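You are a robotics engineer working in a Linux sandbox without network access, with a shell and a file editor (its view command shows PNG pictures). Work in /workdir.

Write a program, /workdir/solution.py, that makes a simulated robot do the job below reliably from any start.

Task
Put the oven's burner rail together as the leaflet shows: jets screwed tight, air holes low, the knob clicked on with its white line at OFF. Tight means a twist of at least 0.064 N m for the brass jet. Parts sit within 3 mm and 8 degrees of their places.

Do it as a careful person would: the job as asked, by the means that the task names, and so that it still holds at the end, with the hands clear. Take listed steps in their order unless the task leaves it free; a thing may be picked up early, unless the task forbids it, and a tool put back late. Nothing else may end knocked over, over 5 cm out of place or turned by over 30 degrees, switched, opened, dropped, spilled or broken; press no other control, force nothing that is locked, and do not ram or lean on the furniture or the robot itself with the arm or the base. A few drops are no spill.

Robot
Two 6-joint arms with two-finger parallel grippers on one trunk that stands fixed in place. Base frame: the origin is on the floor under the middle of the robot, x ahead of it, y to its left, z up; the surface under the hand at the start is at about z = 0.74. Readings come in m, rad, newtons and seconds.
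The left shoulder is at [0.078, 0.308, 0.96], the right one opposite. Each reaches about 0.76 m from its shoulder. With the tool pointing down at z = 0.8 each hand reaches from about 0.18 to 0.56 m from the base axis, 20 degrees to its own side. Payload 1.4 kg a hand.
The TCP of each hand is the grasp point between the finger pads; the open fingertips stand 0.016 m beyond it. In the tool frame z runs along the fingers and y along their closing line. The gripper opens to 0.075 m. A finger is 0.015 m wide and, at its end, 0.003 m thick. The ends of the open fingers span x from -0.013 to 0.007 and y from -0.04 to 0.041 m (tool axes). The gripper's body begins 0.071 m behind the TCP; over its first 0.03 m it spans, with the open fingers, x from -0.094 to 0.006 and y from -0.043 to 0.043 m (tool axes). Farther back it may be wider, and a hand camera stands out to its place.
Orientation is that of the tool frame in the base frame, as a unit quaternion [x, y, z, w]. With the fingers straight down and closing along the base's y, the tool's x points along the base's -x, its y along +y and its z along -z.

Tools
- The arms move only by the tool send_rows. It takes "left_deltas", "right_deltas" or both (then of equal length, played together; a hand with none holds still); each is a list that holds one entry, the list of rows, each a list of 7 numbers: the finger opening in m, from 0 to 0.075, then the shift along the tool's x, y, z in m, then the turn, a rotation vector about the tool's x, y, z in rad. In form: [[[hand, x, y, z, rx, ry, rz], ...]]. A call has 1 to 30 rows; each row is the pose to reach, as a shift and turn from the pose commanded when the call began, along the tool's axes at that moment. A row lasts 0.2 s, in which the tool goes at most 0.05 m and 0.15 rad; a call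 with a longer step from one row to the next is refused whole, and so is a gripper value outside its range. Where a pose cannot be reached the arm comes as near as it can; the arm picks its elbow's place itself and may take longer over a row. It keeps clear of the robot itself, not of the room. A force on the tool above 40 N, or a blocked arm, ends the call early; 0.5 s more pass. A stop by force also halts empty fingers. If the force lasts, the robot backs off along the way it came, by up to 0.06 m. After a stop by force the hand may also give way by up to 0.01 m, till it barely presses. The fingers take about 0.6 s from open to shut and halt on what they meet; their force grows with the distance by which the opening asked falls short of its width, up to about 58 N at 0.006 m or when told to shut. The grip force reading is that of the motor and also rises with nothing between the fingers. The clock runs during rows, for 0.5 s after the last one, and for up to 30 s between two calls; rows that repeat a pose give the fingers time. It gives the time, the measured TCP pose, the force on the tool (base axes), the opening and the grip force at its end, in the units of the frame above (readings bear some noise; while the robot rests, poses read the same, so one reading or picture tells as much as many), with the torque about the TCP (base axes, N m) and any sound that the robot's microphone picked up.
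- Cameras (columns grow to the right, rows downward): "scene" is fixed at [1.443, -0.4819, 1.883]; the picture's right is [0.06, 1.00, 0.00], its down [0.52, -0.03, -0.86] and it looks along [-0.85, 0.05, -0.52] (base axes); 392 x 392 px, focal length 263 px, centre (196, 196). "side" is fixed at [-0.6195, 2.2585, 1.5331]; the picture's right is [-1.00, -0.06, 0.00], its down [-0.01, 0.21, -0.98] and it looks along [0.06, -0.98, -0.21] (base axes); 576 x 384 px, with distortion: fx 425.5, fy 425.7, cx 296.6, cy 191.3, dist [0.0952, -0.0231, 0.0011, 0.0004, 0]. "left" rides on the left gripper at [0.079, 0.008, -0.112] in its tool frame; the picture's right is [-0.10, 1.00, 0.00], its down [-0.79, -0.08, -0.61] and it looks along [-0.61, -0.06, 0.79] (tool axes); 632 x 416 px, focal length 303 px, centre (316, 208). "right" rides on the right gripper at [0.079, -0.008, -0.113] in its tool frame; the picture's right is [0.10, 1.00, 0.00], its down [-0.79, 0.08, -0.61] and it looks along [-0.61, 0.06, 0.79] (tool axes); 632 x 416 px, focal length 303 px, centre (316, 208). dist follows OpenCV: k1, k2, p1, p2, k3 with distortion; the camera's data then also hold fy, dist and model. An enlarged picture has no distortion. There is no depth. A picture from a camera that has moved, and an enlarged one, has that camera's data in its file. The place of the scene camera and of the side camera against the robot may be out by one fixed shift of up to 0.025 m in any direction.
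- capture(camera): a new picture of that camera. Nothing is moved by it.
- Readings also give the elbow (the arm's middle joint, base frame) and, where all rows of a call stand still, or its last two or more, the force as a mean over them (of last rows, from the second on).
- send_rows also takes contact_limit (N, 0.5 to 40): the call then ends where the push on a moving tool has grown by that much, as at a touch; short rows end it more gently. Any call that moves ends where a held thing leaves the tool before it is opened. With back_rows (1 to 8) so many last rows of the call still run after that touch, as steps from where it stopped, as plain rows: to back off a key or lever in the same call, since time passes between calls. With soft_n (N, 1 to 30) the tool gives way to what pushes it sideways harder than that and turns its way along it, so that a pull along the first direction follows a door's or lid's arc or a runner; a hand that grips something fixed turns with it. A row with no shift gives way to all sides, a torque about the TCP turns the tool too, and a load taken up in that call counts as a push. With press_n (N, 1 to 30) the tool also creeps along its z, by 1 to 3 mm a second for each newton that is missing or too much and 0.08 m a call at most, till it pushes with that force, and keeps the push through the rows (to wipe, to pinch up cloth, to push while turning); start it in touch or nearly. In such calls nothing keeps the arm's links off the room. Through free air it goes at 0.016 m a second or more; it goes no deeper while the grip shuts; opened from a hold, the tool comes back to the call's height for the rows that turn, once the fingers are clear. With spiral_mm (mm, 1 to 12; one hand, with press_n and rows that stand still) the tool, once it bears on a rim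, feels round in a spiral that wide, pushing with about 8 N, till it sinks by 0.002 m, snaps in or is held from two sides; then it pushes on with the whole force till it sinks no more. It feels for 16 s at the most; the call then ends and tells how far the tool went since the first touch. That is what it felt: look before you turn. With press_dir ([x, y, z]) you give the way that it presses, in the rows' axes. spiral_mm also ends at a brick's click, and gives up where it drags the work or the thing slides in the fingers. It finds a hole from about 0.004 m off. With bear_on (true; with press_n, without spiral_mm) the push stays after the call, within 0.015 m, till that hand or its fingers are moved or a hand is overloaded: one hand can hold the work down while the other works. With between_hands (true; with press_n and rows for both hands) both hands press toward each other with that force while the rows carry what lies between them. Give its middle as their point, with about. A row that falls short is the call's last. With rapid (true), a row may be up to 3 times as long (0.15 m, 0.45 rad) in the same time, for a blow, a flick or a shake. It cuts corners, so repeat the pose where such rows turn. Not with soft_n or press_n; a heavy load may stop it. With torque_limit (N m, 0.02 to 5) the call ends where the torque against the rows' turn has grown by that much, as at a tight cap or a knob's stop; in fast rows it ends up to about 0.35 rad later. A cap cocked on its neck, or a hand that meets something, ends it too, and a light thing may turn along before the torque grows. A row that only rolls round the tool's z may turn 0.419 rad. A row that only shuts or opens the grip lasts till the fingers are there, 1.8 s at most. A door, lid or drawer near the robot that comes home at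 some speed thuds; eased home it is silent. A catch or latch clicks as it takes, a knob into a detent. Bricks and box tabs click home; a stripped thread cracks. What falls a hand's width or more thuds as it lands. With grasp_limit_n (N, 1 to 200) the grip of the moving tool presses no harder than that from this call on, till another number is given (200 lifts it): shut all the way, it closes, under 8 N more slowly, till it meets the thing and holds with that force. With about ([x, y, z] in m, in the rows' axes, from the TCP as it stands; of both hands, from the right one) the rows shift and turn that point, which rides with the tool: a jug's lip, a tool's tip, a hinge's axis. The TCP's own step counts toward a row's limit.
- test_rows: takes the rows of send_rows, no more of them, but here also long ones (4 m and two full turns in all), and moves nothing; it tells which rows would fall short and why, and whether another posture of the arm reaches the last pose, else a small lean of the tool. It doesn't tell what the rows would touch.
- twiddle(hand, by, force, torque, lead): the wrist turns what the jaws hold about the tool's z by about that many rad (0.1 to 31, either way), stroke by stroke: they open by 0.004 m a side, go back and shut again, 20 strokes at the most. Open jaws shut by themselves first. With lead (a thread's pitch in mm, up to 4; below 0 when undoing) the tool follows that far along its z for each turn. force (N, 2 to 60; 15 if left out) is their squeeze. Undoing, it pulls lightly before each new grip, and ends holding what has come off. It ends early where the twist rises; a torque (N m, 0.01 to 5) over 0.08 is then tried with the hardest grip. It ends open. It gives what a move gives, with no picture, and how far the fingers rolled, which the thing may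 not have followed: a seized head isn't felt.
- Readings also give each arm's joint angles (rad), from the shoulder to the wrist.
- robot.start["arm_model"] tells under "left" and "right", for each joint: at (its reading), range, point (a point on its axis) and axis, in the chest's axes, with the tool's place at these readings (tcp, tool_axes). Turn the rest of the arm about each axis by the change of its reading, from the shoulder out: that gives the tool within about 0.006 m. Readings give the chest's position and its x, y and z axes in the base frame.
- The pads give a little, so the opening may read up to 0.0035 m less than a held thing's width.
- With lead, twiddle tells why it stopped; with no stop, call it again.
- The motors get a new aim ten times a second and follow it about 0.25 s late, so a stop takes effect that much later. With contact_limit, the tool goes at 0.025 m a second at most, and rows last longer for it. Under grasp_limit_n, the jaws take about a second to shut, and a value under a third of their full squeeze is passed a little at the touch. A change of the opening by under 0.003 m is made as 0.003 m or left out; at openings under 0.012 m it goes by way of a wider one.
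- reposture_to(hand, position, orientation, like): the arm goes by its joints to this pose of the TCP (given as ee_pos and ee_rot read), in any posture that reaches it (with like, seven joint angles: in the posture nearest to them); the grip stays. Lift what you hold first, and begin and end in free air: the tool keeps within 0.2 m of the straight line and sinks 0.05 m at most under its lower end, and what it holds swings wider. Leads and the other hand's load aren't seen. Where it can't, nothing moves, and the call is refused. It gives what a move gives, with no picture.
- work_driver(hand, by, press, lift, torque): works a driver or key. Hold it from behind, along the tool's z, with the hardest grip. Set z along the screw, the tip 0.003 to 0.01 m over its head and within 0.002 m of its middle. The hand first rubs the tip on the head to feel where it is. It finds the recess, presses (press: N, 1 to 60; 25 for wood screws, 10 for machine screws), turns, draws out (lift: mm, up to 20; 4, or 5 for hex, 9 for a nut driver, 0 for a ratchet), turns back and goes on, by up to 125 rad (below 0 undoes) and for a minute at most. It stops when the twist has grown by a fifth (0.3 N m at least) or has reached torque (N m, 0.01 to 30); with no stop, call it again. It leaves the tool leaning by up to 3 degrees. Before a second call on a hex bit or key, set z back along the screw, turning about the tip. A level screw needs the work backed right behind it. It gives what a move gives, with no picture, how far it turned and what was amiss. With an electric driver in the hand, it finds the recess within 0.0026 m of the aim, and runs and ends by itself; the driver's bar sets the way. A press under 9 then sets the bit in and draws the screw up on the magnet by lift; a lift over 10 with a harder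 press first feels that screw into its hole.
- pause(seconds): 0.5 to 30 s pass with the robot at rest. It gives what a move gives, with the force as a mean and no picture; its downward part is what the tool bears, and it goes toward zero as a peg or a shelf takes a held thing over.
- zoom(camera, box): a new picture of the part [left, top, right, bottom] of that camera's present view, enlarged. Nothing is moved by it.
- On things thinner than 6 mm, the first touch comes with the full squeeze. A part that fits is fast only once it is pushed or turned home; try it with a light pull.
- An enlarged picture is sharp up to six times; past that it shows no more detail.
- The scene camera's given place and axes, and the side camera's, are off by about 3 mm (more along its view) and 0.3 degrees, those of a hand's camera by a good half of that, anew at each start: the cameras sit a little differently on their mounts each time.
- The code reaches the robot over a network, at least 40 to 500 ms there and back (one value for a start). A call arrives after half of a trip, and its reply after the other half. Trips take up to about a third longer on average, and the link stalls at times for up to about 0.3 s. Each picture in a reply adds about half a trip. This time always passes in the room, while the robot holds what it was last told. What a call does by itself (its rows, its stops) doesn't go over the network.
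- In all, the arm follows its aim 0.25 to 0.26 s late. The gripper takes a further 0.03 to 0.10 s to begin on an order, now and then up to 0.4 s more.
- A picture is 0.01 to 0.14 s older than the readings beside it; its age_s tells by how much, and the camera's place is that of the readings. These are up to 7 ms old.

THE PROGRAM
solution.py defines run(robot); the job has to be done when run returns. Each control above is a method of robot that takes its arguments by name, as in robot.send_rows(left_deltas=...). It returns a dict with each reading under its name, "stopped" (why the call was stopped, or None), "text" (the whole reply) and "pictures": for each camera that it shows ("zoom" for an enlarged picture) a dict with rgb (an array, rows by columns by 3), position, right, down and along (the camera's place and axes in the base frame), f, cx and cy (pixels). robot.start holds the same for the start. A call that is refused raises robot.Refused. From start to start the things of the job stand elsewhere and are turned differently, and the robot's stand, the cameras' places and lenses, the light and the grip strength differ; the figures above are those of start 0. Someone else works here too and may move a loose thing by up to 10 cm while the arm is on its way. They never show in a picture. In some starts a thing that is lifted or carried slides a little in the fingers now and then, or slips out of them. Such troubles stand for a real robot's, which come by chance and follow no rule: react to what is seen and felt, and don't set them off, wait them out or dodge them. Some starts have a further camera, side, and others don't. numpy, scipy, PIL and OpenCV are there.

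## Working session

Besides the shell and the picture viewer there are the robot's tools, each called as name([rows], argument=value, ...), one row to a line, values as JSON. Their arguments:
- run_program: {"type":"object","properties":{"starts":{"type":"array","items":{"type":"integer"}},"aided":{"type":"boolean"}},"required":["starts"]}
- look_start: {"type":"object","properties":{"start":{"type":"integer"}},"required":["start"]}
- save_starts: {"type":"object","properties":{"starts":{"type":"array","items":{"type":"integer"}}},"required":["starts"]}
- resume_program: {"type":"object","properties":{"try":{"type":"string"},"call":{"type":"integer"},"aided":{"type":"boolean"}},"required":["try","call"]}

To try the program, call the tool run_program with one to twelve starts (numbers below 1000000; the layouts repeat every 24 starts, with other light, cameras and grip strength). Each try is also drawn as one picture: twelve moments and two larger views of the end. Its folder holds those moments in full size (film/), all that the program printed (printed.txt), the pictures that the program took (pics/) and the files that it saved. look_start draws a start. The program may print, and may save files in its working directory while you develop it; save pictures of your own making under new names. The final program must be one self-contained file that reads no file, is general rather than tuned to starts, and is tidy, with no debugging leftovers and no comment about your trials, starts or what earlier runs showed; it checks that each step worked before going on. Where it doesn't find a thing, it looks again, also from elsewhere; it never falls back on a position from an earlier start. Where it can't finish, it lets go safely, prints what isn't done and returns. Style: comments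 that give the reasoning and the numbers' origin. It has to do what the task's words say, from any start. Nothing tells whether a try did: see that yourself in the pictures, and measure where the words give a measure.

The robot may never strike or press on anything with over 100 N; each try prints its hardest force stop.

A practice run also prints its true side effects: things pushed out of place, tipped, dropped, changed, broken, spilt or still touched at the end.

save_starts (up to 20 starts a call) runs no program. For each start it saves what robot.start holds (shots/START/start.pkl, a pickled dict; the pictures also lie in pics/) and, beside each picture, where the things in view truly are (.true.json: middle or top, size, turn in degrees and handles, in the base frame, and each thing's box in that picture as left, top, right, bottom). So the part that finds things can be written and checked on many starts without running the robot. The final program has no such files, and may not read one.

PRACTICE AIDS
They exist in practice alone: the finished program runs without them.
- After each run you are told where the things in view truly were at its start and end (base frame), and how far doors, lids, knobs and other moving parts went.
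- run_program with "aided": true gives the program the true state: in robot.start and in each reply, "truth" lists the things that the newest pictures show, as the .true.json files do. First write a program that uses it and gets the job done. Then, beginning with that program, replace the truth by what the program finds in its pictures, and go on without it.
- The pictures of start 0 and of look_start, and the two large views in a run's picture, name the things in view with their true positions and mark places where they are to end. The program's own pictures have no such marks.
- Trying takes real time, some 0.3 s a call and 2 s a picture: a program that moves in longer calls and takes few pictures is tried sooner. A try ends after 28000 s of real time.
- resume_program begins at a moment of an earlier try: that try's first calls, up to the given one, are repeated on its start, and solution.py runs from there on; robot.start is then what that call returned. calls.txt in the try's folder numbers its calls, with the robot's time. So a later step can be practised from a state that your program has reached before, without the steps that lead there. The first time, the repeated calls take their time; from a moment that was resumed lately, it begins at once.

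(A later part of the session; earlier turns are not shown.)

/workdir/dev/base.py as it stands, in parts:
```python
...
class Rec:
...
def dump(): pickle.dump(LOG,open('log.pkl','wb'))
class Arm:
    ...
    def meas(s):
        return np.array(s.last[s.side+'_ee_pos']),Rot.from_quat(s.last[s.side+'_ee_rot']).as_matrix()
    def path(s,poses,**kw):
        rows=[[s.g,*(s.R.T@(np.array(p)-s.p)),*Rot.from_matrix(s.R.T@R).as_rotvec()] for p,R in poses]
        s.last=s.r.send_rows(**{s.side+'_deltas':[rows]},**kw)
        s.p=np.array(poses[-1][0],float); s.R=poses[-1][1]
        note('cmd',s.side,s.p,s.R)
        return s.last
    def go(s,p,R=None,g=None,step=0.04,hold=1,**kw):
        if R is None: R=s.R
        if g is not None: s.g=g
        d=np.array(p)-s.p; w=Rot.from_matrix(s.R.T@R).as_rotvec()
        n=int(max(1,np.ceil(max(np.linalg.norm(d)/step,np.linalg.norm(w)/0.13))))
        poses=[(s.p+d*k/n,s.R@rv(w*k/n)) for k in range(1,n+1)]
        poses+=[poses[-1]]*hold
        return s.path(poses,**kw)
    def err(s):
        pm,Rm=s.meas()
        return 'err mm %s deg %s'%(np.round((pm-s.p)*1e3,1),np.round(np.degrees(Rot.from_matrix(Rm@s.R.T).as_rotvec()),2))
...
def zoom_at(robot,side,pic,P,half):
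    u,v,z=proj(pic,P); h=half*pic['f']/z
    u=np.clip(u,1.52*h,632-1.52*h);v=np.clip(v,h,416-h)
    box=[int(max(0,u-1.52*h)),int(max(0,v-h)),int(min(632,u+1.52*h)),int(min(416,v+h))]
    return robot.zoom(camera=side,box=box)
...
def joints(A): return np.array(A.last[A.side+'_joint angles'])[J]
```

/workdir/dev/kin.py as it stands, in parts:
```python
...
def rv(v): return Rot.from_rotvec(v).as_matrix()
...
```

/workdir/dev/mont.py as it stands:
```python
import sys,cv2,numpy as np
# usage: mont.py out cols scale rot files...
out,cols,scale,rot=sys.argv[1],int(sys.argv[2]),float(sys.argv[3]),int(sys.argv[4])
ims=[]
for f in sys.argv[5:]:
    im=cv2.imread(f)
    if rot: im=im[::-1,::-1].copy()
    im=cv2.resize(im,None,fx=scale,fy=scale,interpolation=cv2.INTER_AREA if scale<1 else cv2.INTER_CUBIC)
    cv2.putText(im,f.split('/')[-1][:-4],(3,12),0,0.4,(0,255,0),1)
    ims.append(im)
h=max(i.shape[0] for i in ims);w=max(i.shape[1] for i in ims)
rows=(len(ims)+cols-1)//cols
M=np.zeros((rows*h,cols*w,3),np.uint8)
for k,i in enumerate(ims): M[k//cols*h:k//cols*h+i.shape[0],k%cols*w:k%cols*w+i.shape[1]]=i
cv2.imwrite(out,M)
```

run_program(starts=[11])

```text
start 11: the program ran to its end; ended at 358 s after 125 calls; force stops 0; side effects: none; picture: runs/007_start11/film.png
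truly, at the start (base frame, m): burner rail middle [0.429, 0.154, 0.763], turned -88.0 degrees; long mixer tube middle [0.29, 0.354, 0.777], turned 4.0 degrees; large burner head middle [0.258, 0.023, 0.753], turned 173.0 degrees; short mixer tube middle [0.279, 0.194, 0.765], turned -139.0 degrees; small burner head middle [0.275, -0.088, 0.753], turned -24.0 degrees; long mixer tube middle [0.535, 0.191, 0.777], turned -39.0 degrees; large burner head middle [0.416, -0.074, 0.753], turned -104.0 degrees; brass jet middle [0.292, 0.411, 0.749], turned 71.0 degrees; brass jet middle [0.285, 0.301, 0.749], turned 137.0 degrees; brass jet middle [0.278, 0.146, 0.749], turned -69.0 degrees; gas knob middle [0.308, 0.094, 0.753], turned -80.0 degrees; leaflet middle [0.667, 0.202, 0.873], turned -90.0 degrees; grill bar middle [0.315, 0.605, 0.75], turned -90.0 degrees
truly, at the end (base frame, m): burner rail middle [0.429, 0.154, 0.763], turned -88.0 degrees; long mixer tube middle [0.29, 0.354, 0.777], turned 4.0 degrees; large burner head middle [0.258, 0.023, 0.753], turned 173.0 degrees; short mixer tube middle [0.279, 0.194, 0.765], turned -139.0 degrees; small burner head middle [0.275, -0.088, 0.753], turned -24.0 degrees; long mixer tube middle [0.535, 0.191, 0.777], turned -39.0 degrees; large burner head middle [0.416, -0.074, 0.753], turned -104.0 degrees; brass jet middle [0.292, 0.411, 0.749], turned 71.0 degrees; brass jet middle [0.285, 0.301, 0.749], turned 137.0 degrees; brass jet middle [0.278, 0.146, 0.749], turned -69.0 degrees; gas knob middle [0.308, 0.094, 0.753], turned -80.0 degrees; leaflet middle [0.667, 0.202, 0.873], turned -90.0 degrees
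1.5 1 28 mean [ -91.8 -240.2  348.  -149.2   -6.4  -93.7  -51.    46.9   -3.9] sd [31.4 19.2 39.6 22.  13.7 30.5  1.4  0.6  1.1]
1.5 2 14 mean [ -83.1 -253.4  382.9 -171.5    2.3  -84.8  -51.5   47.2   -3.6] sd [22.9 19.9 42.5 19.8 10.7 21.9  0.6  0.6  0.8]
2.5 1 28 mean [ -91.1 -244.1  361.1 -160.4   -6.7  -94.7  -51.4   46.9   -2.7] sd [26.6 23.3 36.9 19.8 14.  25.6  0.6  0.6  0.7]
1.3 3 9 mean [-100.8 -236.5  348.6 -154.5   -2.1 -103.4  -50.7   47.2   -3.7] sd [24.3 19.5 32.1 15.3  6.2 23.8  0.7  0.3  1.1]
1.3 2 7 mean [ -92.3 -244.9  347.8 -146.9   -8.   -94.9  -51.6   47.1   -4.3] sd [28.  19.4 42.  32.  14.7 23.2  0.4  0.6  1.3]
```

```bash
cd /workdir; ls runs/007*/pics/*.png | xargs -n1 basename | tr '\n' ' '
```

```text
000_left.png 000_right.png 000_scene.png 000_side.png 003_left.png 004_zoom.png 005_zoom.png 006_zoom.png 009_left.png 010_zoom.png 011_zoom.png 012_zoom.png 015_left.png 016_zoom.png 017_zoom.png 018_zoom.png 020_left.png 022_zoom.png 023_zoom.png 024_zoom.png 026_left.png 027_zoom.png 030_left.png 031_zoom.png 033_left.png 034_zoom.png 037_left.png 038_zoom.png 042_left.png 043_zoom.png 047_right.png 048_zoom.png 050_right.png 051_zoom.png 
```

```bash
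cd /workdir; P=runs/007_start11/pics; python3 dev/mont.py /tmp/m1.png 3 0.85 1 $P/{004,022,027,031,034,038,043,048,051}_zoom.png; python3 - <<'E'
import pickle,numpy as np
L=pickle.load(open('runs/007_start11/log.pkl','rb'))
n=0
for i,(k,a,r) in enumerate(L):
    if k=='note' and a[0]=='cmd':
        r=L[i-1][2]; n+=1
        if n<17:
            print(n,a[1],a[2].round(3),((np.array(r[a[1]+'_ee_pos'])-a[2])*1e3).round(0),r['stopped'],[ (x,r[x]) for x in r if 'short' in x], [l for l in r['text'].split('\n') if not l.startswith(('left_','right_','chest','time'))])
E
```

```text
1 right [ 0.3  -0.3   0.96] [ 0. -1. -1.] None [] ["right joints allow a turn about the tool's z of: [2.094, -2.094]"]
2 left [0.436 0.146 0.995] [-56.  50.  -2.] None [] ['left hand out of reach, approached as far as the arm can: row 4 (row 4: joint 4 at its end (1 is at the shoulder); short by 0.037 m and 0.035 rad)', "left joints allow a turn about the tool's z of: [2.443, -1.745]"]
3 left [0.342 0.173 0.946] [-56.  46.  -6.] None [] ["left joints allow a turn about the tool's z of: [2.269, -2.094]"]
4 left [0.36  0.228 0.906] [-51.  49.  -0.] None [] ["left joints allow a turn about the tool's z of: [1.047, -3.316]"]
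5 left [0.38  0.131 0.929] [-53.  47.  -4.] None [] ["left joints allow a turn about the tool's z of: [2.967, -1.222]"]
6 left [0.434 0.102 0.853] [-48.  46.  -1.] None [] ["left joints allow a turn about the tool's z of: [2.443, -1.745]"]
7 left [0.379 0.124 0.856] [-51.  47.  -7.] None [] ["left joints allow a turn about the tool's z of: [1.571, -2.618]"]
8 left [0.346 0.086 0.869] [-49.  49.  -5.] None [] ["left joints allow a turn about the tool's z of: [2.618, -1.571]"]
9 left [0.278 0.171 0.867] [-45.  48.  -7.] None [] ["left joints allow a turn about the tool's z of: [0.873, -0.873]"]
10 left [0.35 0.2  0.95] [-55.  44.  -7.] None [] ["left joints allow a turn about the tool's z of: [2.443, -1.92]"]
11 left [0.411 0.221 0.903] [-54.  46.  -5.] None [] ["left joints allow a turn about the tool's z of: [1.92, -2.269]"]
12 left [0.35 0.3  0.95] [-52.  45.  -7.] None [] ["left joints allow a turn about the tool's z of: [1.92, -2.269]"]
13 right [ 0.353 -0.116  0.849] [ 3. -4.  3.] None [] ["right joints allow a turn about the tool's z of: [2.269, -1.92]"]
14 right [ 0.228 -0.147  0.849] [29.  4.  3.] None [] ["right hand out of reach, approached as far as the arm can: row 4 (row 4: the arm would meet the robot's body; short by 0.022 m and 0.052 rad)", "right joints allow a turn about the tool's z of: [0.0, -1.047]"]
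15 right [ 0.3  -0.3   0.96] [14.  5. -1.] None [] ["right joints allow a turn about the tool's z of: [2.094, -2.269]"]
16 left [0.431 0.163 0.861] [-55.  49.   2.] None [] ["left joints allow a turn about the tool's z of: [1.92, -2.269]"]
```

View /tmp/m1.png

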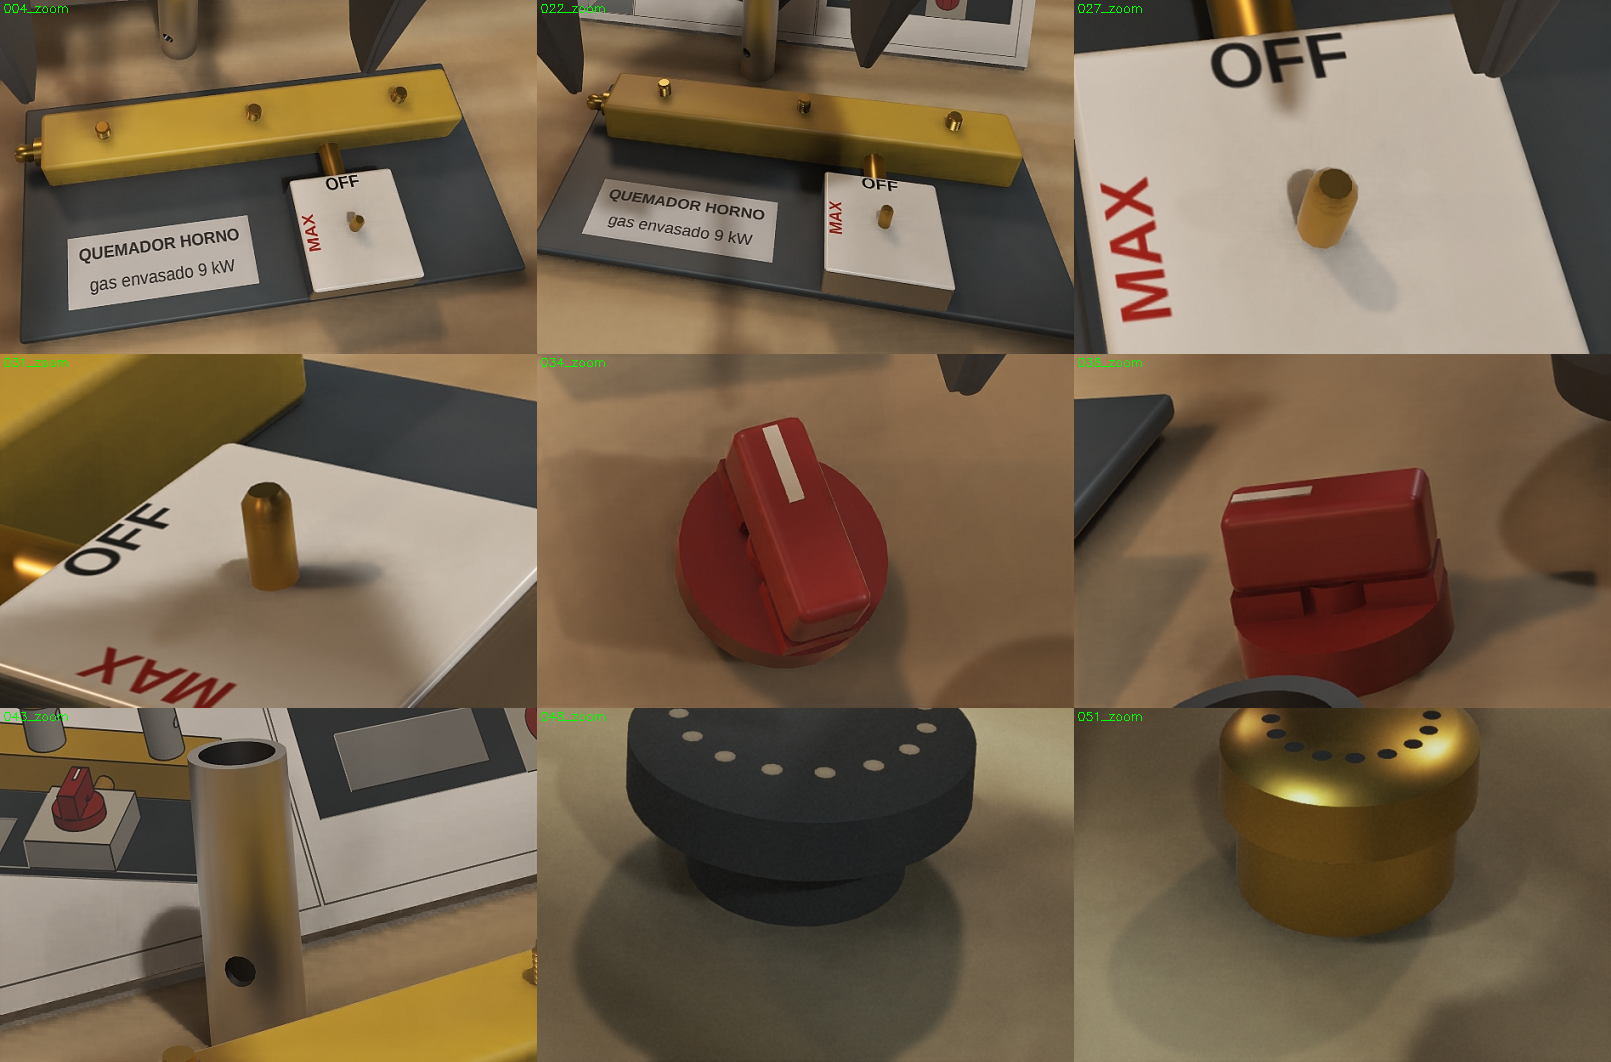

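```bash
cd /workdir; cat > dev/ba0.py <<'E'
import sys,pickle; sys.path.insert(0,'dev')
from kin import *
from scipy.optimize import least_squares
np.set_printoptions(linewidth=200,suppress=True,precision=4)
L=pickle.load(open('runs/007_start11/log.pkl','rb'))
Z=[r['pictures']['zoom'] for k,a,r in L if k=='zoom']
A,B=Z[0],Z[9]
def un(p,ox=0): return (632-(p[0]-ox)/.85,416-p[1]/.85)
oa=dict(pfl=(27,110),pfr=(442,65),pnr=(524,268),pnl=(20,343),bfl=(42,116),bfr=(443,68),bnr=(461,118),bnl=(47,172),kfl=(290,180),kfr=(391,169),knr=(424,276),knl=(313,292),lfl=(68,239),lfr=(247,216),lnr=(259,283),lnl=(68,309),s0=(102,127),s1=(253,109),s2=(399,92),sh=(360,220))
ob=dict(bfl=(620,74),bfr=(1009,115),bnr=(1022,157),bnl=(606,109),kfl=(825,172),kfr=(936,186),knr=(955,290),knl=(824,270),lfl=(604,179),lfr=(778,203),lnr=(772,262),lnl=(582,234),s0=(664,83),s1=(804,102),s2=(956,116),sh=(887,209))
names='pw pz bx0 bx1 by0 by1 bz kx0 kx1 ky0 ky1 kz lx0 lx1 ly0 ly1 sx sd sy shx shy shz'.split()
g0=np.array([.13,.004,-.12,.12,.02,.05,.035,.01,.07,-.06,0,.025,-.11,-.01,-.05,-.01,0,.085,.035,.04,-.03,.04])
def pts(g):
    d=dict(zip(names,g));globals().update(d)
    return dict(pfl=(-pw,.065,pz),pfr=(pw,.065,pz),pnr=(pw,-.065,pz),pnl=(-pw,-.065,pz),bfl=(bx0,by1,bz),bfr=(bx1,by1,bz),bnr=(bx1,by0,bz),bnl=(bx0,by0,bz),kfl=(kx0,ky1,kz),kfr=(kx1,ky1,kz),knr=(kx1,ky0,kz),knl=(kx0,ky0,kz),lfl=(lx0,ly1,pz),lfr=(lx1,ly1,pz),lnr=(lx1,ly0,pz),lnl=(lx0,ly0,pz),s0=(sx-sd,sy,.047),s1=(sx,sy,.047),s2=(sx+sd,sy,.047),sh=(shx,shy,shz))
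Rr=rv([0,0,np.radians(-88)]);c=np.array([.429,.154-.005,.74])
def res(x):
    P=pts(x[12:]);r=[]
    for pic,o,ox,e in((A,oa,0,x[:6]),(B,ob,537,x[6:12])):
        C=np.array([pic['right'],pic['down'],pic['along']])@rv(e[3:]).T
        for k,v in o.items():
            d=C@(Rr@P[k]+c-pic['position']-e[:3]); r+=list(np.array([pic['cx'],pic['cy']])+pic['f']*d[:2]/d[2]-un(v,ox))
    return np.r_[r,(x[13]-.004)*1000]
s=least_squares(res,np.r_[np.zeros(12),g0]);print(s.x[:12],np.abs(s.fun).max());print({k:round(v*1e3,1) for k,v in zip(names,s.x[12:].tolist())})
E
python3 dev/ba0.py
```

```text
[ 0.0021 -0.0037  0.0049 -0.0146  0.0087  0.0036 -0.0021 -0.0078  0.0041 -0.0073  0.0135  0.0031] 4.038866026978083
{'pw': 136.5, 'pz': 8.0, 'bx0': -119.8, 'bx1': 120.7, 'by0': 13.9, 'by1': 46.8, 'bz': 36.5, 'kx0': 14.5, 'kx1': 72.9, 'ky0': -64.7, 'ky1': -7.1, 'kz': 28.9, 'lx0': -112.3, 'lx1': -9.8, 'ly0': -52.5, 'ly1': -16.3, 'sx': -0.2, 'sd': 85.8, 'sy': 30.2, 'shx': 43.6, 'shy': -36.3, 'shz': 42.1}
```

```bash
cd /workdir; cat > dev/ba1.py <<'E'
import sys,pickle,cv2; sys.path.insert(0,'dev')
from kin import *
from scipy.optimize import least_squares
from scipy import ndimage as ndi
np.set_printoptions(linewidth=200,suppress=True,precision=4)
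L=pickle.load(open('runs/007_start11/log.pkl','rb'))
Z=[r['pictures']['zoom'] for k,a,r in L if k=='zoom']
groups=[Z[0:3],Z[3:6],Z[6:9],Z[9:12]]
G={'px': 135,'py':65, 'pz': 6.0,'lz':6.0, 'bx0': -120, 'bx1': 120, 'by0': 13.9, 'by1': 46.8, 'bz': 36.5, 'kx0': 14.5, 'kx1': 72.9, 'ky0': -64.7, 'ky1': -7.1, 'kz': 28.9, 'lx0': -112.3, 'lx1': -9.8, 'ly0': -52.5, 'ly1': -16.3}
names=list(G);g0=np.array([G[k] for k in names])*1e-3
def rect(x0,x1,y0,y1,z): return [((x0,y0,z),(x1,y0,z)),((x1,y0,z),(x1,y1,z)),((x1,y1,z),(x0,y1,z)),((x0,y1,z),(x0,y0,z))]
def segs(g):
    d=type('o',(),dict(zip(names,g)))
    S=rect(d.lx0,d.lx1,d.ly0,d.ly1,d.lz)+rect(d.kx0,d.kx1,d.ky0,d.ky1,d.kz)+rect(d.bx0,d.bx1,d.by0,d.by1,d.bz)+rect(-d.px,d.px,-d.py,d.py,d.pz)[1:]+[((-d.px,-d.py,0),(d.px,-d.py,0)),((d.bx0,d.by0,d.lz),(0.01,d.by0,d.lz))]
    return np.array(S)
t=np.linspace(.08,.92,30)
def pts(g):
    S=segs(g); return (S[:,:1]+(S[:,1:]-S[:,:1])*t[None,:,None]).reshape(-1,3), np.repeat(S[:,1]-S[:,0],len(t),0)
Rr=rv([0,0,np.radians(-88)]);c=np.array([.429,.154,.74])
def px(pic,e,X):
    C=np.array([pic['right'],pic['down'],pic['along']])@rv(e[3:]).T
    d=(X@Rr.T+c-pic['position']-e[:3])@C.T
    return np.array([pic['cx'],pic['cy']])-.5+pic['f']*d[:,:2]/d[:,2:]
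x=np.r_[np.tile([0.001,0.0,0.004,-.012,.01,0.003],4),g0]
for it,W in enumerate((20,14,10,6,4,3,3)):
    X,T=pts(x[24:]);M=[]
    for gi,gr in enumerate(groups):
        for pic in gr:
            e=x[6*gi:6*gi+6];u=px(pic,e,X);tt=px(pic,e,X+T*.01)-u;tt/=np.linalg.norm(tt,axis=1)[:,None];n=tt[:,::-1]*[1,-1]
            im=cv2.GaussianBlur(np.sqrt(pic['rgb'].astype(np.float32)),(0,0),.8)
            s=np.arange(-W-1,W+1.1,.5);P=0
            for a in(-2,0,2):
                q=(u[:,None]+n[:,None]*s[None,:,None]+a*tt[:,None]).astype(np.float32);P=P+cv2.remap(im,q[...,0],q[...,1],cv2.INTER_LINEAR,borderMode=cv2.BORDER_REPLICATE)/3
            D=np.linalg.norm(P[:,2:]-P[:,:-2],axis=2);k=np.argmax(D*np.exp(-.5*(s[1:-1]/W)**2),1);i=np.arange(len(k));kk=np.clip(k,1,D.shape[1]-2)
            a,b,cc=D[i,kk-1],D[i,kk],D[i,kk+1];off=s[1:-1][kk]+.5*np.clip(.5*(a-cc)/(a-2*b+cc-1e-9),-1,1)
            ok=(b>.2)&(k==kk)&(u>3).all(1)&(u<[629,413]).all(1)
            M.append((gi,pic,ok,(u+n*off[:,None])[ok],n[ok]))
    def res(x):
        X,_=pts(x[24:]);r=[((px(pic,x[6*gi:6*gi+6],X[ok])-u)*n).sum(1) for gi,pic,ok,u,n in M]
        return np.concatenate(r+[(x[24:]-g0)*(3000 if it<2 else 100),[(x[24+4]+x[24+5])*0]])
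    s=least_squares(res,x,loss='cauchy',f_scale=max(.7,W/5),x_scale=.001);x=s.x
    print(W,np.median(np.abs(s.fun)))
print(x[:24].reshape(4,6));print({k:round(v*1e3,1) for k,v in zip(names,x[24:].tolist())})
ims=[]
for gi,k in((0,1),(0,2),(2,2),(3,1)):
    pic=groups[gi][k];im=pic['rgb'][...,::-1].copy()
    for p in px(pic,x[6*gi:6*gi+6],pts(x[24:])[0]): cv2.circle(im,tuple(np.round(p).astype(int)),1,(0,255,0),-1)
    ims.append(im[::-1,::-1])
cv2.imwrite('/tmp/m1.png',np.vstack([np.hstack(ims[:2]),np.hstack(ims[2:])]))
E
python3 dev/ba1.py
```

```text
20 0.4909158236296991
14 0.27748724561372395
10 0.24202116423848713
6 0.19905832639200655
4 0.17245442483766638
3 0.16225251706196947
3 0.15849108352365607
[[-0.0049  0.0034  0.0016 -0.0181 -0.0067  0.0035]
 [-0.0072  0.0034  0.0005 -0.0143  0.005  -0.0056]
 [-0.0054  0.0042 -0.0014 -0.0082 -0.0091 -0.0059]
 [-0.0061  0.0015  0.0014 -0.0165  0.0094 -0.0049]]
{'px': 138.4, 'py': 66.6, 'pz': 3.5, 'lz': 5.1, 'bx0': -123.1, 'bx1': 123.3, 'by0': 15.2, 'by1': 48.3, 'bz': 31.3, 'kx0': 14.1, 'kx1': 73.2, 'ky0': -66.4, 'ky1': -7.5, 'kz': 24.1, 'lx0': -112.9, 'lx1': -10.3, 'ly0': -54.5, 'ly1': -17.6}
```

View /tmp/m1.png

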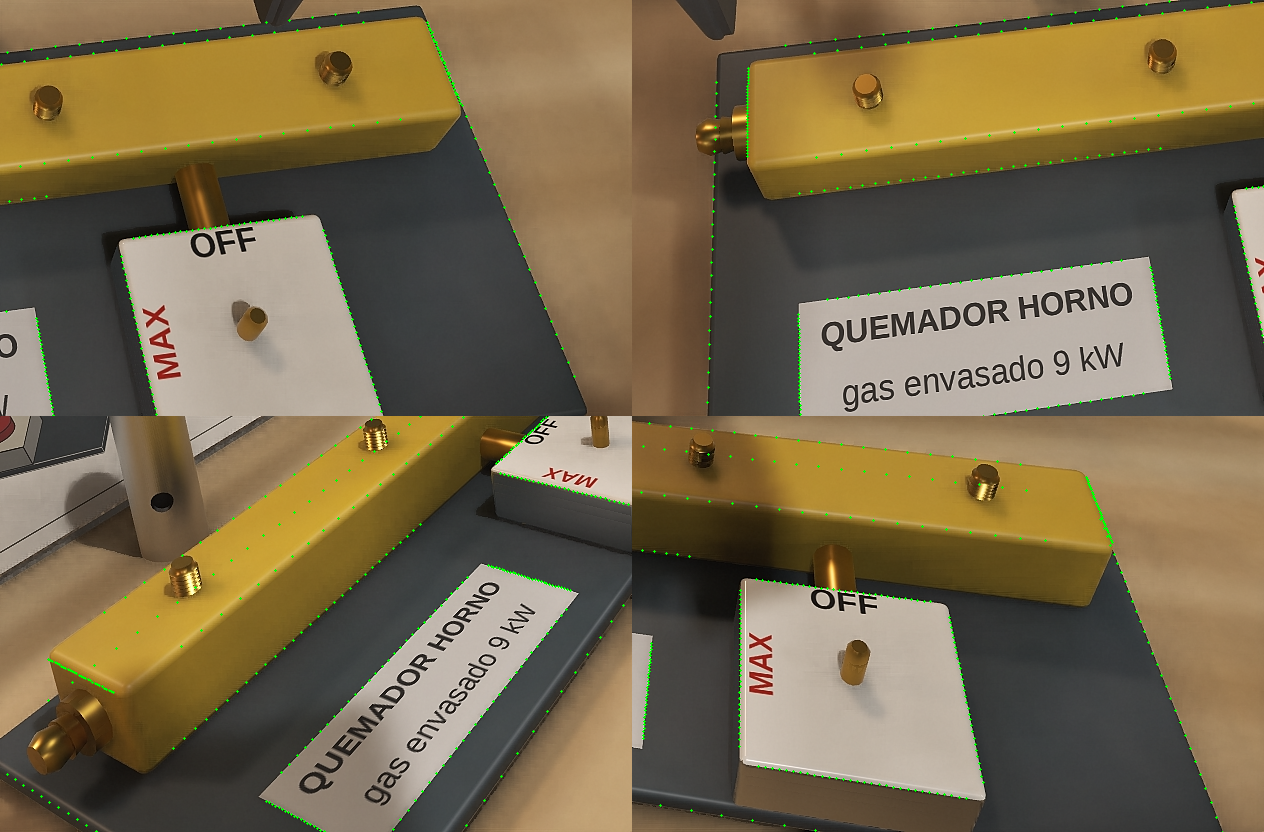

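```bash
cd /workdir; cat > dev/kin.py <<'E'
import numpy as np
from scipy.spatial.transform import Rotation as Rot
def rv(v): return Rot.from_rotvec(v).as_matrix()
def Rdown(yaw=0.0, pitch=0.0, roll=0.0):
    return rv([0,0,yaw])@rv([0,-pitch,0])@np.diag([-1.,1,-1])@rv([0,0,roll])
J=[0,1,3,4,5,6]
UP=np.array([0,0,1.])
def wrap(a): return (a+np.pi)%(2*np.pi)-np.pi
class Kin:
    def __init__(s,start,side):
        m=start['arm_model'][side]
        s.o=np.array(start['chest position'],float)
        s.at=np.array(m['at'])[J]; s.rng=np.array(m['range'])[J]
        s.pt=np.array(m['point'])[J]+s.o; s.ax=np.array(m['axis'])[J]; s.ax/=np.linalg.norm(s.ax,axis=1)[:,None]
        s.tcp=np.array(m['tcp'])+s.o; s.R=Rot.from_matrix(np.array(m['tool_axes']).T).as_matrix()
        n=s.ax[1]; s.out=np.cross(n,UP); s.az=np.arctan2(s.out[1],s.out[0])
        W=s.pt[5]+s.ax[5]*((s.pt[4]-s.pt[5])@s.ax[5]); s.w=s.R.T@(W-s.tcp)
        s.fl=np.array([s.flat(x) for x in (s.pt[1],s.pt[2],s.pt[3],W)])
        s.B=np.array([n,s.ax[4],np.cross(n,s.ax[4])]).T
        s.sg=np.sign(s.B[:,2]@s.ax[5]); s.eps=np.arcsin(s.sg*s.ax[5]@n)
        s.T=s.R.T@rv(s.ax[4]*s.eps)@s.B
    def flat(s,x): return (x[2]-s.pt[0,2])+1j*((x-s.pt[0])@s.out)
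    def fk(s,q,jac=False):
        R=np.eye(3);t=np.zeros(3);A=[];P=[]
        for i in range(6):
            A.append(R@s.ax[i]);P.append(R@s.pt[i]+t)
            Ri=rv(s.ax[i]*(q[i]-s.at[i])); t=t+R@(s.pt[i]-Ri@s.pt[i]); R=R@Ri
        p=R@s.tcp+t
        if jac:
            A=np.array(A);P=np.array(P)
            return p,R@s.R,np.vstack([np.cross(A,p-P).T,A.T])
        return p,R@s.R
    def ik(s,p,R,q0=None):
        W=p+R@s.w-s.pt[0]; d1=wrap(np.arctan2(W[1],W[0])-s.az)
        ph,d5,d6=Rot.from_matrix(s.B.T@rv(-d1*UP)@R@s.T).as_euler('XYZ')
        a,b,c=np.diff(s.fl)
        t=W[2]+1j*np.hypot(W[0],W[1])-c*np.exp(1j*ph)-s.fl[0]
        co=(abs(t)**2-abs(a)**2-abs(b)**2)/(2*abs(a)*abs(b))
        if abs(co)>1: return np.full(6,np.nan)
        d3=np.arccos(co)-np.angle(b/a); d2=np.angle(t/(a+b*np.exp(1j*d3)))
        return s.at+np.array([d1*s.ax[0,2],d2,d3,ph-d2-d3,d5-s.eps,d6*s.sg])
    def ok(s,p,R,m=0.06):
        q=s.ik(np.array(p,float),R)
        return bool((q>s.rng[:,0]+m).all() and (q<s.rng[:,1]-m).all() and q[2]>0.45)
E
python3 - <<'E'
import sys,pickle; sys.path.insert(0,'dev')
from kin import *
for st in (0,7):
  d=pickle.load(open(f'shots/{st}/start.pkl','rb'))
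  for side in('left','right'):
    K=Kin(d,side);rng=np.random.default_rng(0);e=[]
    for i in range(100):
        q=K.at+rng.uniform(-.6,.6,6);e.append(np.abs(K.ik(*K.fk(q))-q).max())
    print(max(e),K.w,np.abs(np.diff(K.fl)),K.fl[0])
for z in(0.76,0.8,0.85,0.9,0.95):
    print(z,[(t,max([x for x in np.arange(.2,.9,.005) if K.ok([x,-.3,z],Rdown(0,np.radians(t)))]).round(3).item()) for t in(-30,-15,0,15,30,45)if any(K.ok([x,-.3,z],Rdown(0,np.radians(t))) for x in np.arange(.2,.9,.005))])
E
cat > dev/e3.py <<'E'
def run(robot):
    robot=Rec(robot)
    L=Arm(robot,'left'); Rr=Arm(robot,'right'); K=Kin(robot.start,'left')
    rng=np.random.default_rng(0)
    D=np.array([7,27,-22,20,14,14])*1e-3
    Rr.go([0.3,-0.3,0.96])
    for amp,half,nh,end in((2.2,1,10,.45),(2.2,1,16,.45),(1.7,1,10,.5),(1.4,2,6,.5),(1.4,2,9,.5)):
        E=[]
        for i in range(6):
            p=np.array([0.42,0.22,0.86])+rng.uniform(-1,1,3)*[0.04,0.06,0.01];R=Rdown(rng.uniform(-.5,.5),rng.uniform(0,.3))
            assert K.ok(p,R)
            L.go(p,R,hold=0)
            q=K.ik(p,R)
            poses=[]
            for k in range(nh):
                poses+=[K.fk(q+D*amp*(1-(1-end)*k/(nh-1))*(-1)**k)]*half
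            L.path(poses+[(p,R)])
            E.append(np.r_[(joints(L)-q)*1e3,(L.meas()[0]-p)*1e3])
        E=np.array(E); print(amp,half,nh,'mean',E.mean(0).round(1),'sd',E.std(0).round(1))
    # hand from the side
    L.go([0.40,0.10,0.92],Rdown(0,0.2))
    Rr.go([0.33,-0.14,0.96],Rdown(1.2,0.7))
    pic=robot.capture(camera='right')['pictures']['right']; zoom_at(robot,'right',pic,[0.40,0.10,0.93],0.04); zoom_at(robot,'right',pic,[0.39,0.10,1.0],0.13)
    L.go([0.40,0.10,0.92],Rdown(1.2-1.57,0.0)); robot.capture(camera='left')
    pic=robot.capture(camera='right')['pictures']['right']; zoom_at(robot,'right',pic,[0.40,0.10,0.93],0.04); zoom_at(robot,'right',pic,[0.39,0.10,1.0],0.13)
    L.go([0.40,0.10,0.92],Rdown(1.2,0.0),g=0.02,hold=4); robot.capture(camera='left')
    pic=robot.capture(camera='right')['pictures']['right']; zoom_at(robot,'right',pic,[0.39,0.10,1.0],0.13)
    Rr.go([0.3,-0.3,0.96],Rdown())
    # rail
    c=np.array([0.491,0.23,0.74]); Q=rv([0,0,np.radians(-94)]); B=c+Q@[0.0425,-0.036,0.025]
    R=Rdown(np.radians(-4),0.5)
    def fine(p,R,**kw):
        q=K.ik(p,R); L.go(p,R,hold=0,step=0.02)
        L.path([K.fk(q+D*2.2*(1-.55*k/11)*(-1)**k) for k in range(12)]+[(p,R)]); print(L.err())
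    L.g=0.075
    fine(B+[0,0,0.06],R); robot.capture(camera='left')
    fine(B,R); robot.capture(camera='left')
    L.go(B,R,g=0.0,hold=3); print(L.last['left_opening'],L.last['left_gripper_force'],L.last['left_contact_force'])
    robot.capture(camera='left')
    fine(B+[0,0,0.05],R); print(L.last['text'])
    robot.capture(camera='left')
    fine(B+[-0.03,0.07,0.05],R); robot.capture(camera='left'); print(L.last['left_contact_force'],L.last['left_torque'])
    fine(B+[-0.03,0.07,0.0],R); print(L.last['left_contact_force'])
    L.go(L.p,R,g=0.075,hold=3); L.go(L.p+[0,0,0.08]);robot.capture(camera='left')
    dump()
E
cat dev/kin.py dev/base.py dev/e3.py > solution.py
```

```text
0.00016637649248751885 [-4.40669030e-02  1.22923305e-05 -1.66236495e-01] [0.26402791 0.25224904 0.07404137] (0.04090000000000005+0.01995411956208228j)
0.00016920452977531308 [-4.39872299e-02 -5.81197708e-05 -1.66378589e-01] [0.26400577 0.25216354 0.07400134] (0.04090000000000005+0.02001917080478551j)
0.00029358094232867504 [-4.39636941e-02  8.86750890e-05 -1.66225015e-01] [0.26398398 0.25225625 0.07402428] (0.04090000000000005+0.019991101223550304j)
0.00018075583936305595 [-4.39926996e-02 -5.03750278e-06 -1.66300892e-01] [0.26395511 0.25233725 0.07397854] (0.04090000000000005+0.02002622590773751j)
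0.76 [(-30, 0.405), (-15, 0.485), (0, 0.545), (15, 0.61), (30, 0.67), (45, 0.73)]
0.8 [(-30, 0.39), (-15, 0.47), (0, 0.54), (15, 0.605), (30, 0.67), (45, 0.73)]
0.85 [(-30, 0.355), (-15, 0.445), (0, 0.53), (15, 0.595), (30, 0.66), (45, 0.72)]
0.9 [(-30, 0.3), (-15, 0.405), (0, 0.505), (15, 0.575), (30, 0.645), (45, 0.71)]
0.95 [(-15, 0.335), (0, 0.46), (15, 0.555), (30, 0.625), (45, 0.695)]
```

run_program(starts=[12])

```text
start 12: the program ran to its end; ended at 196 s after 95 calls; force stops 0; side effects: none; picture: runs/008_start12/film.png
truly, at the start (base frame, m): burner rail middle [0.491, 0.23, 0.763], turned -94.0 degrees; long mixer tube middle [0.401, 0.489, 0.777], turned -141.0 degrees; large burner head middle [0.509, -0.154, 0.753], turned 4.0 degrees; short mixer tube middle [0.33, 0.151, 0.765], turned 77.0 degrees; small burner head middle [0.385, -0.095, 0.753], turned 31.0 degrees; long mixer tube middle [0.297, 0.396, 0.777], turned 50.0 degrees; large burner head middle [0.311, -0.008, 0.753], turned -93.0 degrees; brass jet middle [0.303, 0.33, 0.749], turned 110.0 degrees; brass jet middle [0.347, 0.095, 0.749], turned 89.0 degrees; brass jet middle [0.346, 0.208, 0.749], turned -151.0 degrees; gas knob middle [0.273, 0.117, 0.753], turned 12.0 degrees
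truly, at the end (base frame, m): burner rail middle [0.442, 0.281, 0.763], turned -100.0 degrees; long mixer tube middle [0.401, 0.489, 0.777], turned -141.0 degrees; large burner head middle [0.509, -0.154, 0.753], turned 4.0 degrees; short mixer tube middle [0.33, 0.151, 0.765], turned 77.0 degrees; small burner head middle [0.385, -0.095, 0.753], turned 31.0 degrees; long mixer tube middle [0.297, 0.396, 0.777], turned 50.0 degrees; large burner head middle [0.311, -0.008, 0.753], turned -93.0 degrees; brass jet middle [0.303, 0.33, 0.749], turned 110.0 degrees; brass jet middle [0.347, 0.095, 0.749], turned 89.0 degrees; brass jet middle [0.347, 0.205, 0.749], turned -60.0 degrees; gas knob middle [0.273, 0.117, 0.753], turned 12.0 degrees; leaflet middle [0.718, 0.149, 0.873], turned -91.0 degrees; grill bar middle [0.365, 0.605, 0.75], turned -90.0 degrees; coal grate middle [0.561, 0.605, 0.751], turned -90.0 degrees; grill bar middle [0.365, 0.655, 0.75], turned -90.0 degrees
2.2 1 10 mean [ 0.6  5.2  6.3 -1.5  1.6  1.1 -2.   0.7 -3.1] sd [1.5 2.1 2.6 2.2 0.8 2.2 0.6 0.4 0.4]
2.2 1 16 mean [ 0.6  5.5  3.6  0.8  1.4  1.  -1.9  0.7 -3. ] sd [1.7 1.  1.5 0.7 1.2 1.2 0.6 0.7 0.6]
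1.7 1 10 mean [-0.7  7.3  3.8  0.2  1.1  0.5 -1.8  1.  -3.6] sd [2.2 3.3 2.5 1.7 3.  3.6 0.7 0.8 1.1]
1.4 2 6 mean [ 1.3  0.4  5.7 -0.7  1.6 -0.3 -1.7  0.6 -1.8] sd [1.2 1.6 1.9 1.2 0.9 1.5 0.4 0.4 0.5]
1.4 2 9 mean [ 0.9  2.1  5.   2.8  1.5  0.5 -2.3  0.5 -1.8] sd [0.9 2.7 4.9 2.9 0.9 1.  0.9 0.3 0.7]
err mm [-3.4 -0.3 -4.6] deg [ 0.24  0.62 -0.08]
err mm [ 2.1 -0.8  3.5] deg [-0.04 -0.81 -0.14]
0.058 55.6 [-1.8, 0.2, 0.7]
err mm [-11.8   2.8 -37.2] deg [ 1.16  3.48 -2.37]
time: 182.2
left_ee_pos: [0.4403, 0.1929, 0.7778]
left_ee_rot: [0.056, 0.974, -0.005, 0.217]
left_contact_force: [9.0, -1.6, -19.3]
left_torque: [-0.03, -0.08, -0.53]
left_opening: 0.058
left_gripper_force: 55.7
left_joint angles: [0.295, 0.525, 0.0, 2.047, 0.14, 1.662, 0.161]
left_elbow: [0.206, 0.256, 1.188]
right_ee_pos: [0.2984, -0.2982, 0.9599]
right_ee_rot: [-0.005, 1.0, 0.004, 0.004]
right_contact_force: [-2.5, 0.2, -1.1]
right_torque: [0.08, -0.03, 0.04]
right_opening: 0.075
right_gripper_force: 0.0
right_joint angles: [0.002, 0.035, 0.0, 1.868, 1.23, 1.562, -0.007]
right_elbow: [0.089, -0.2999, 1.224]
left joints allow a turn about the tool's z of: [2.269, -1.92]
chest position: [0.0004, -0.0, 0.9601]
chest axes: [[1.0, 0.0, -0.0004], [0.0, 1.0, -0.0001], [0.0004, 0.0001, 1.0]]
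err mm [-22.6  -9.7 -33.1] deg [ 1.22  5.26 -7.95]
[7.9, -3.9, -20.1] [0.51, -0.05, -1.01]
err mm [-20.4 -13.    2.5] deg [ 0.63  3.69 -6.29]
[-7.6, -7.5, 11.2]
```

```bash
cd /workdir; ls runs/008*/pics/*.png | xargs -n1 basename | tr '\n' ' '
```

```text
000_left.png 000_right.png 000_scene.png 000_side.png 086_right.png 087_zoom.png 088_zoom.png 090_left.png 091_right.png 092_zoom.png 093_zoom.png 095_left.png 096_right.png 097_zoom.png 102_left.png 106_left.png 108_left.png 111_left.png 115_left.png 120_left.png 
```

```bash
cd /workdir; P=runs/008_start12/pics; python3 dev/mont.py /tmp/m1.png 3 0.85 1 $P/{087,088,092,093,097}_zoom.png $P/{095,108,111,115}_left.png
```

```text
(no output)
```

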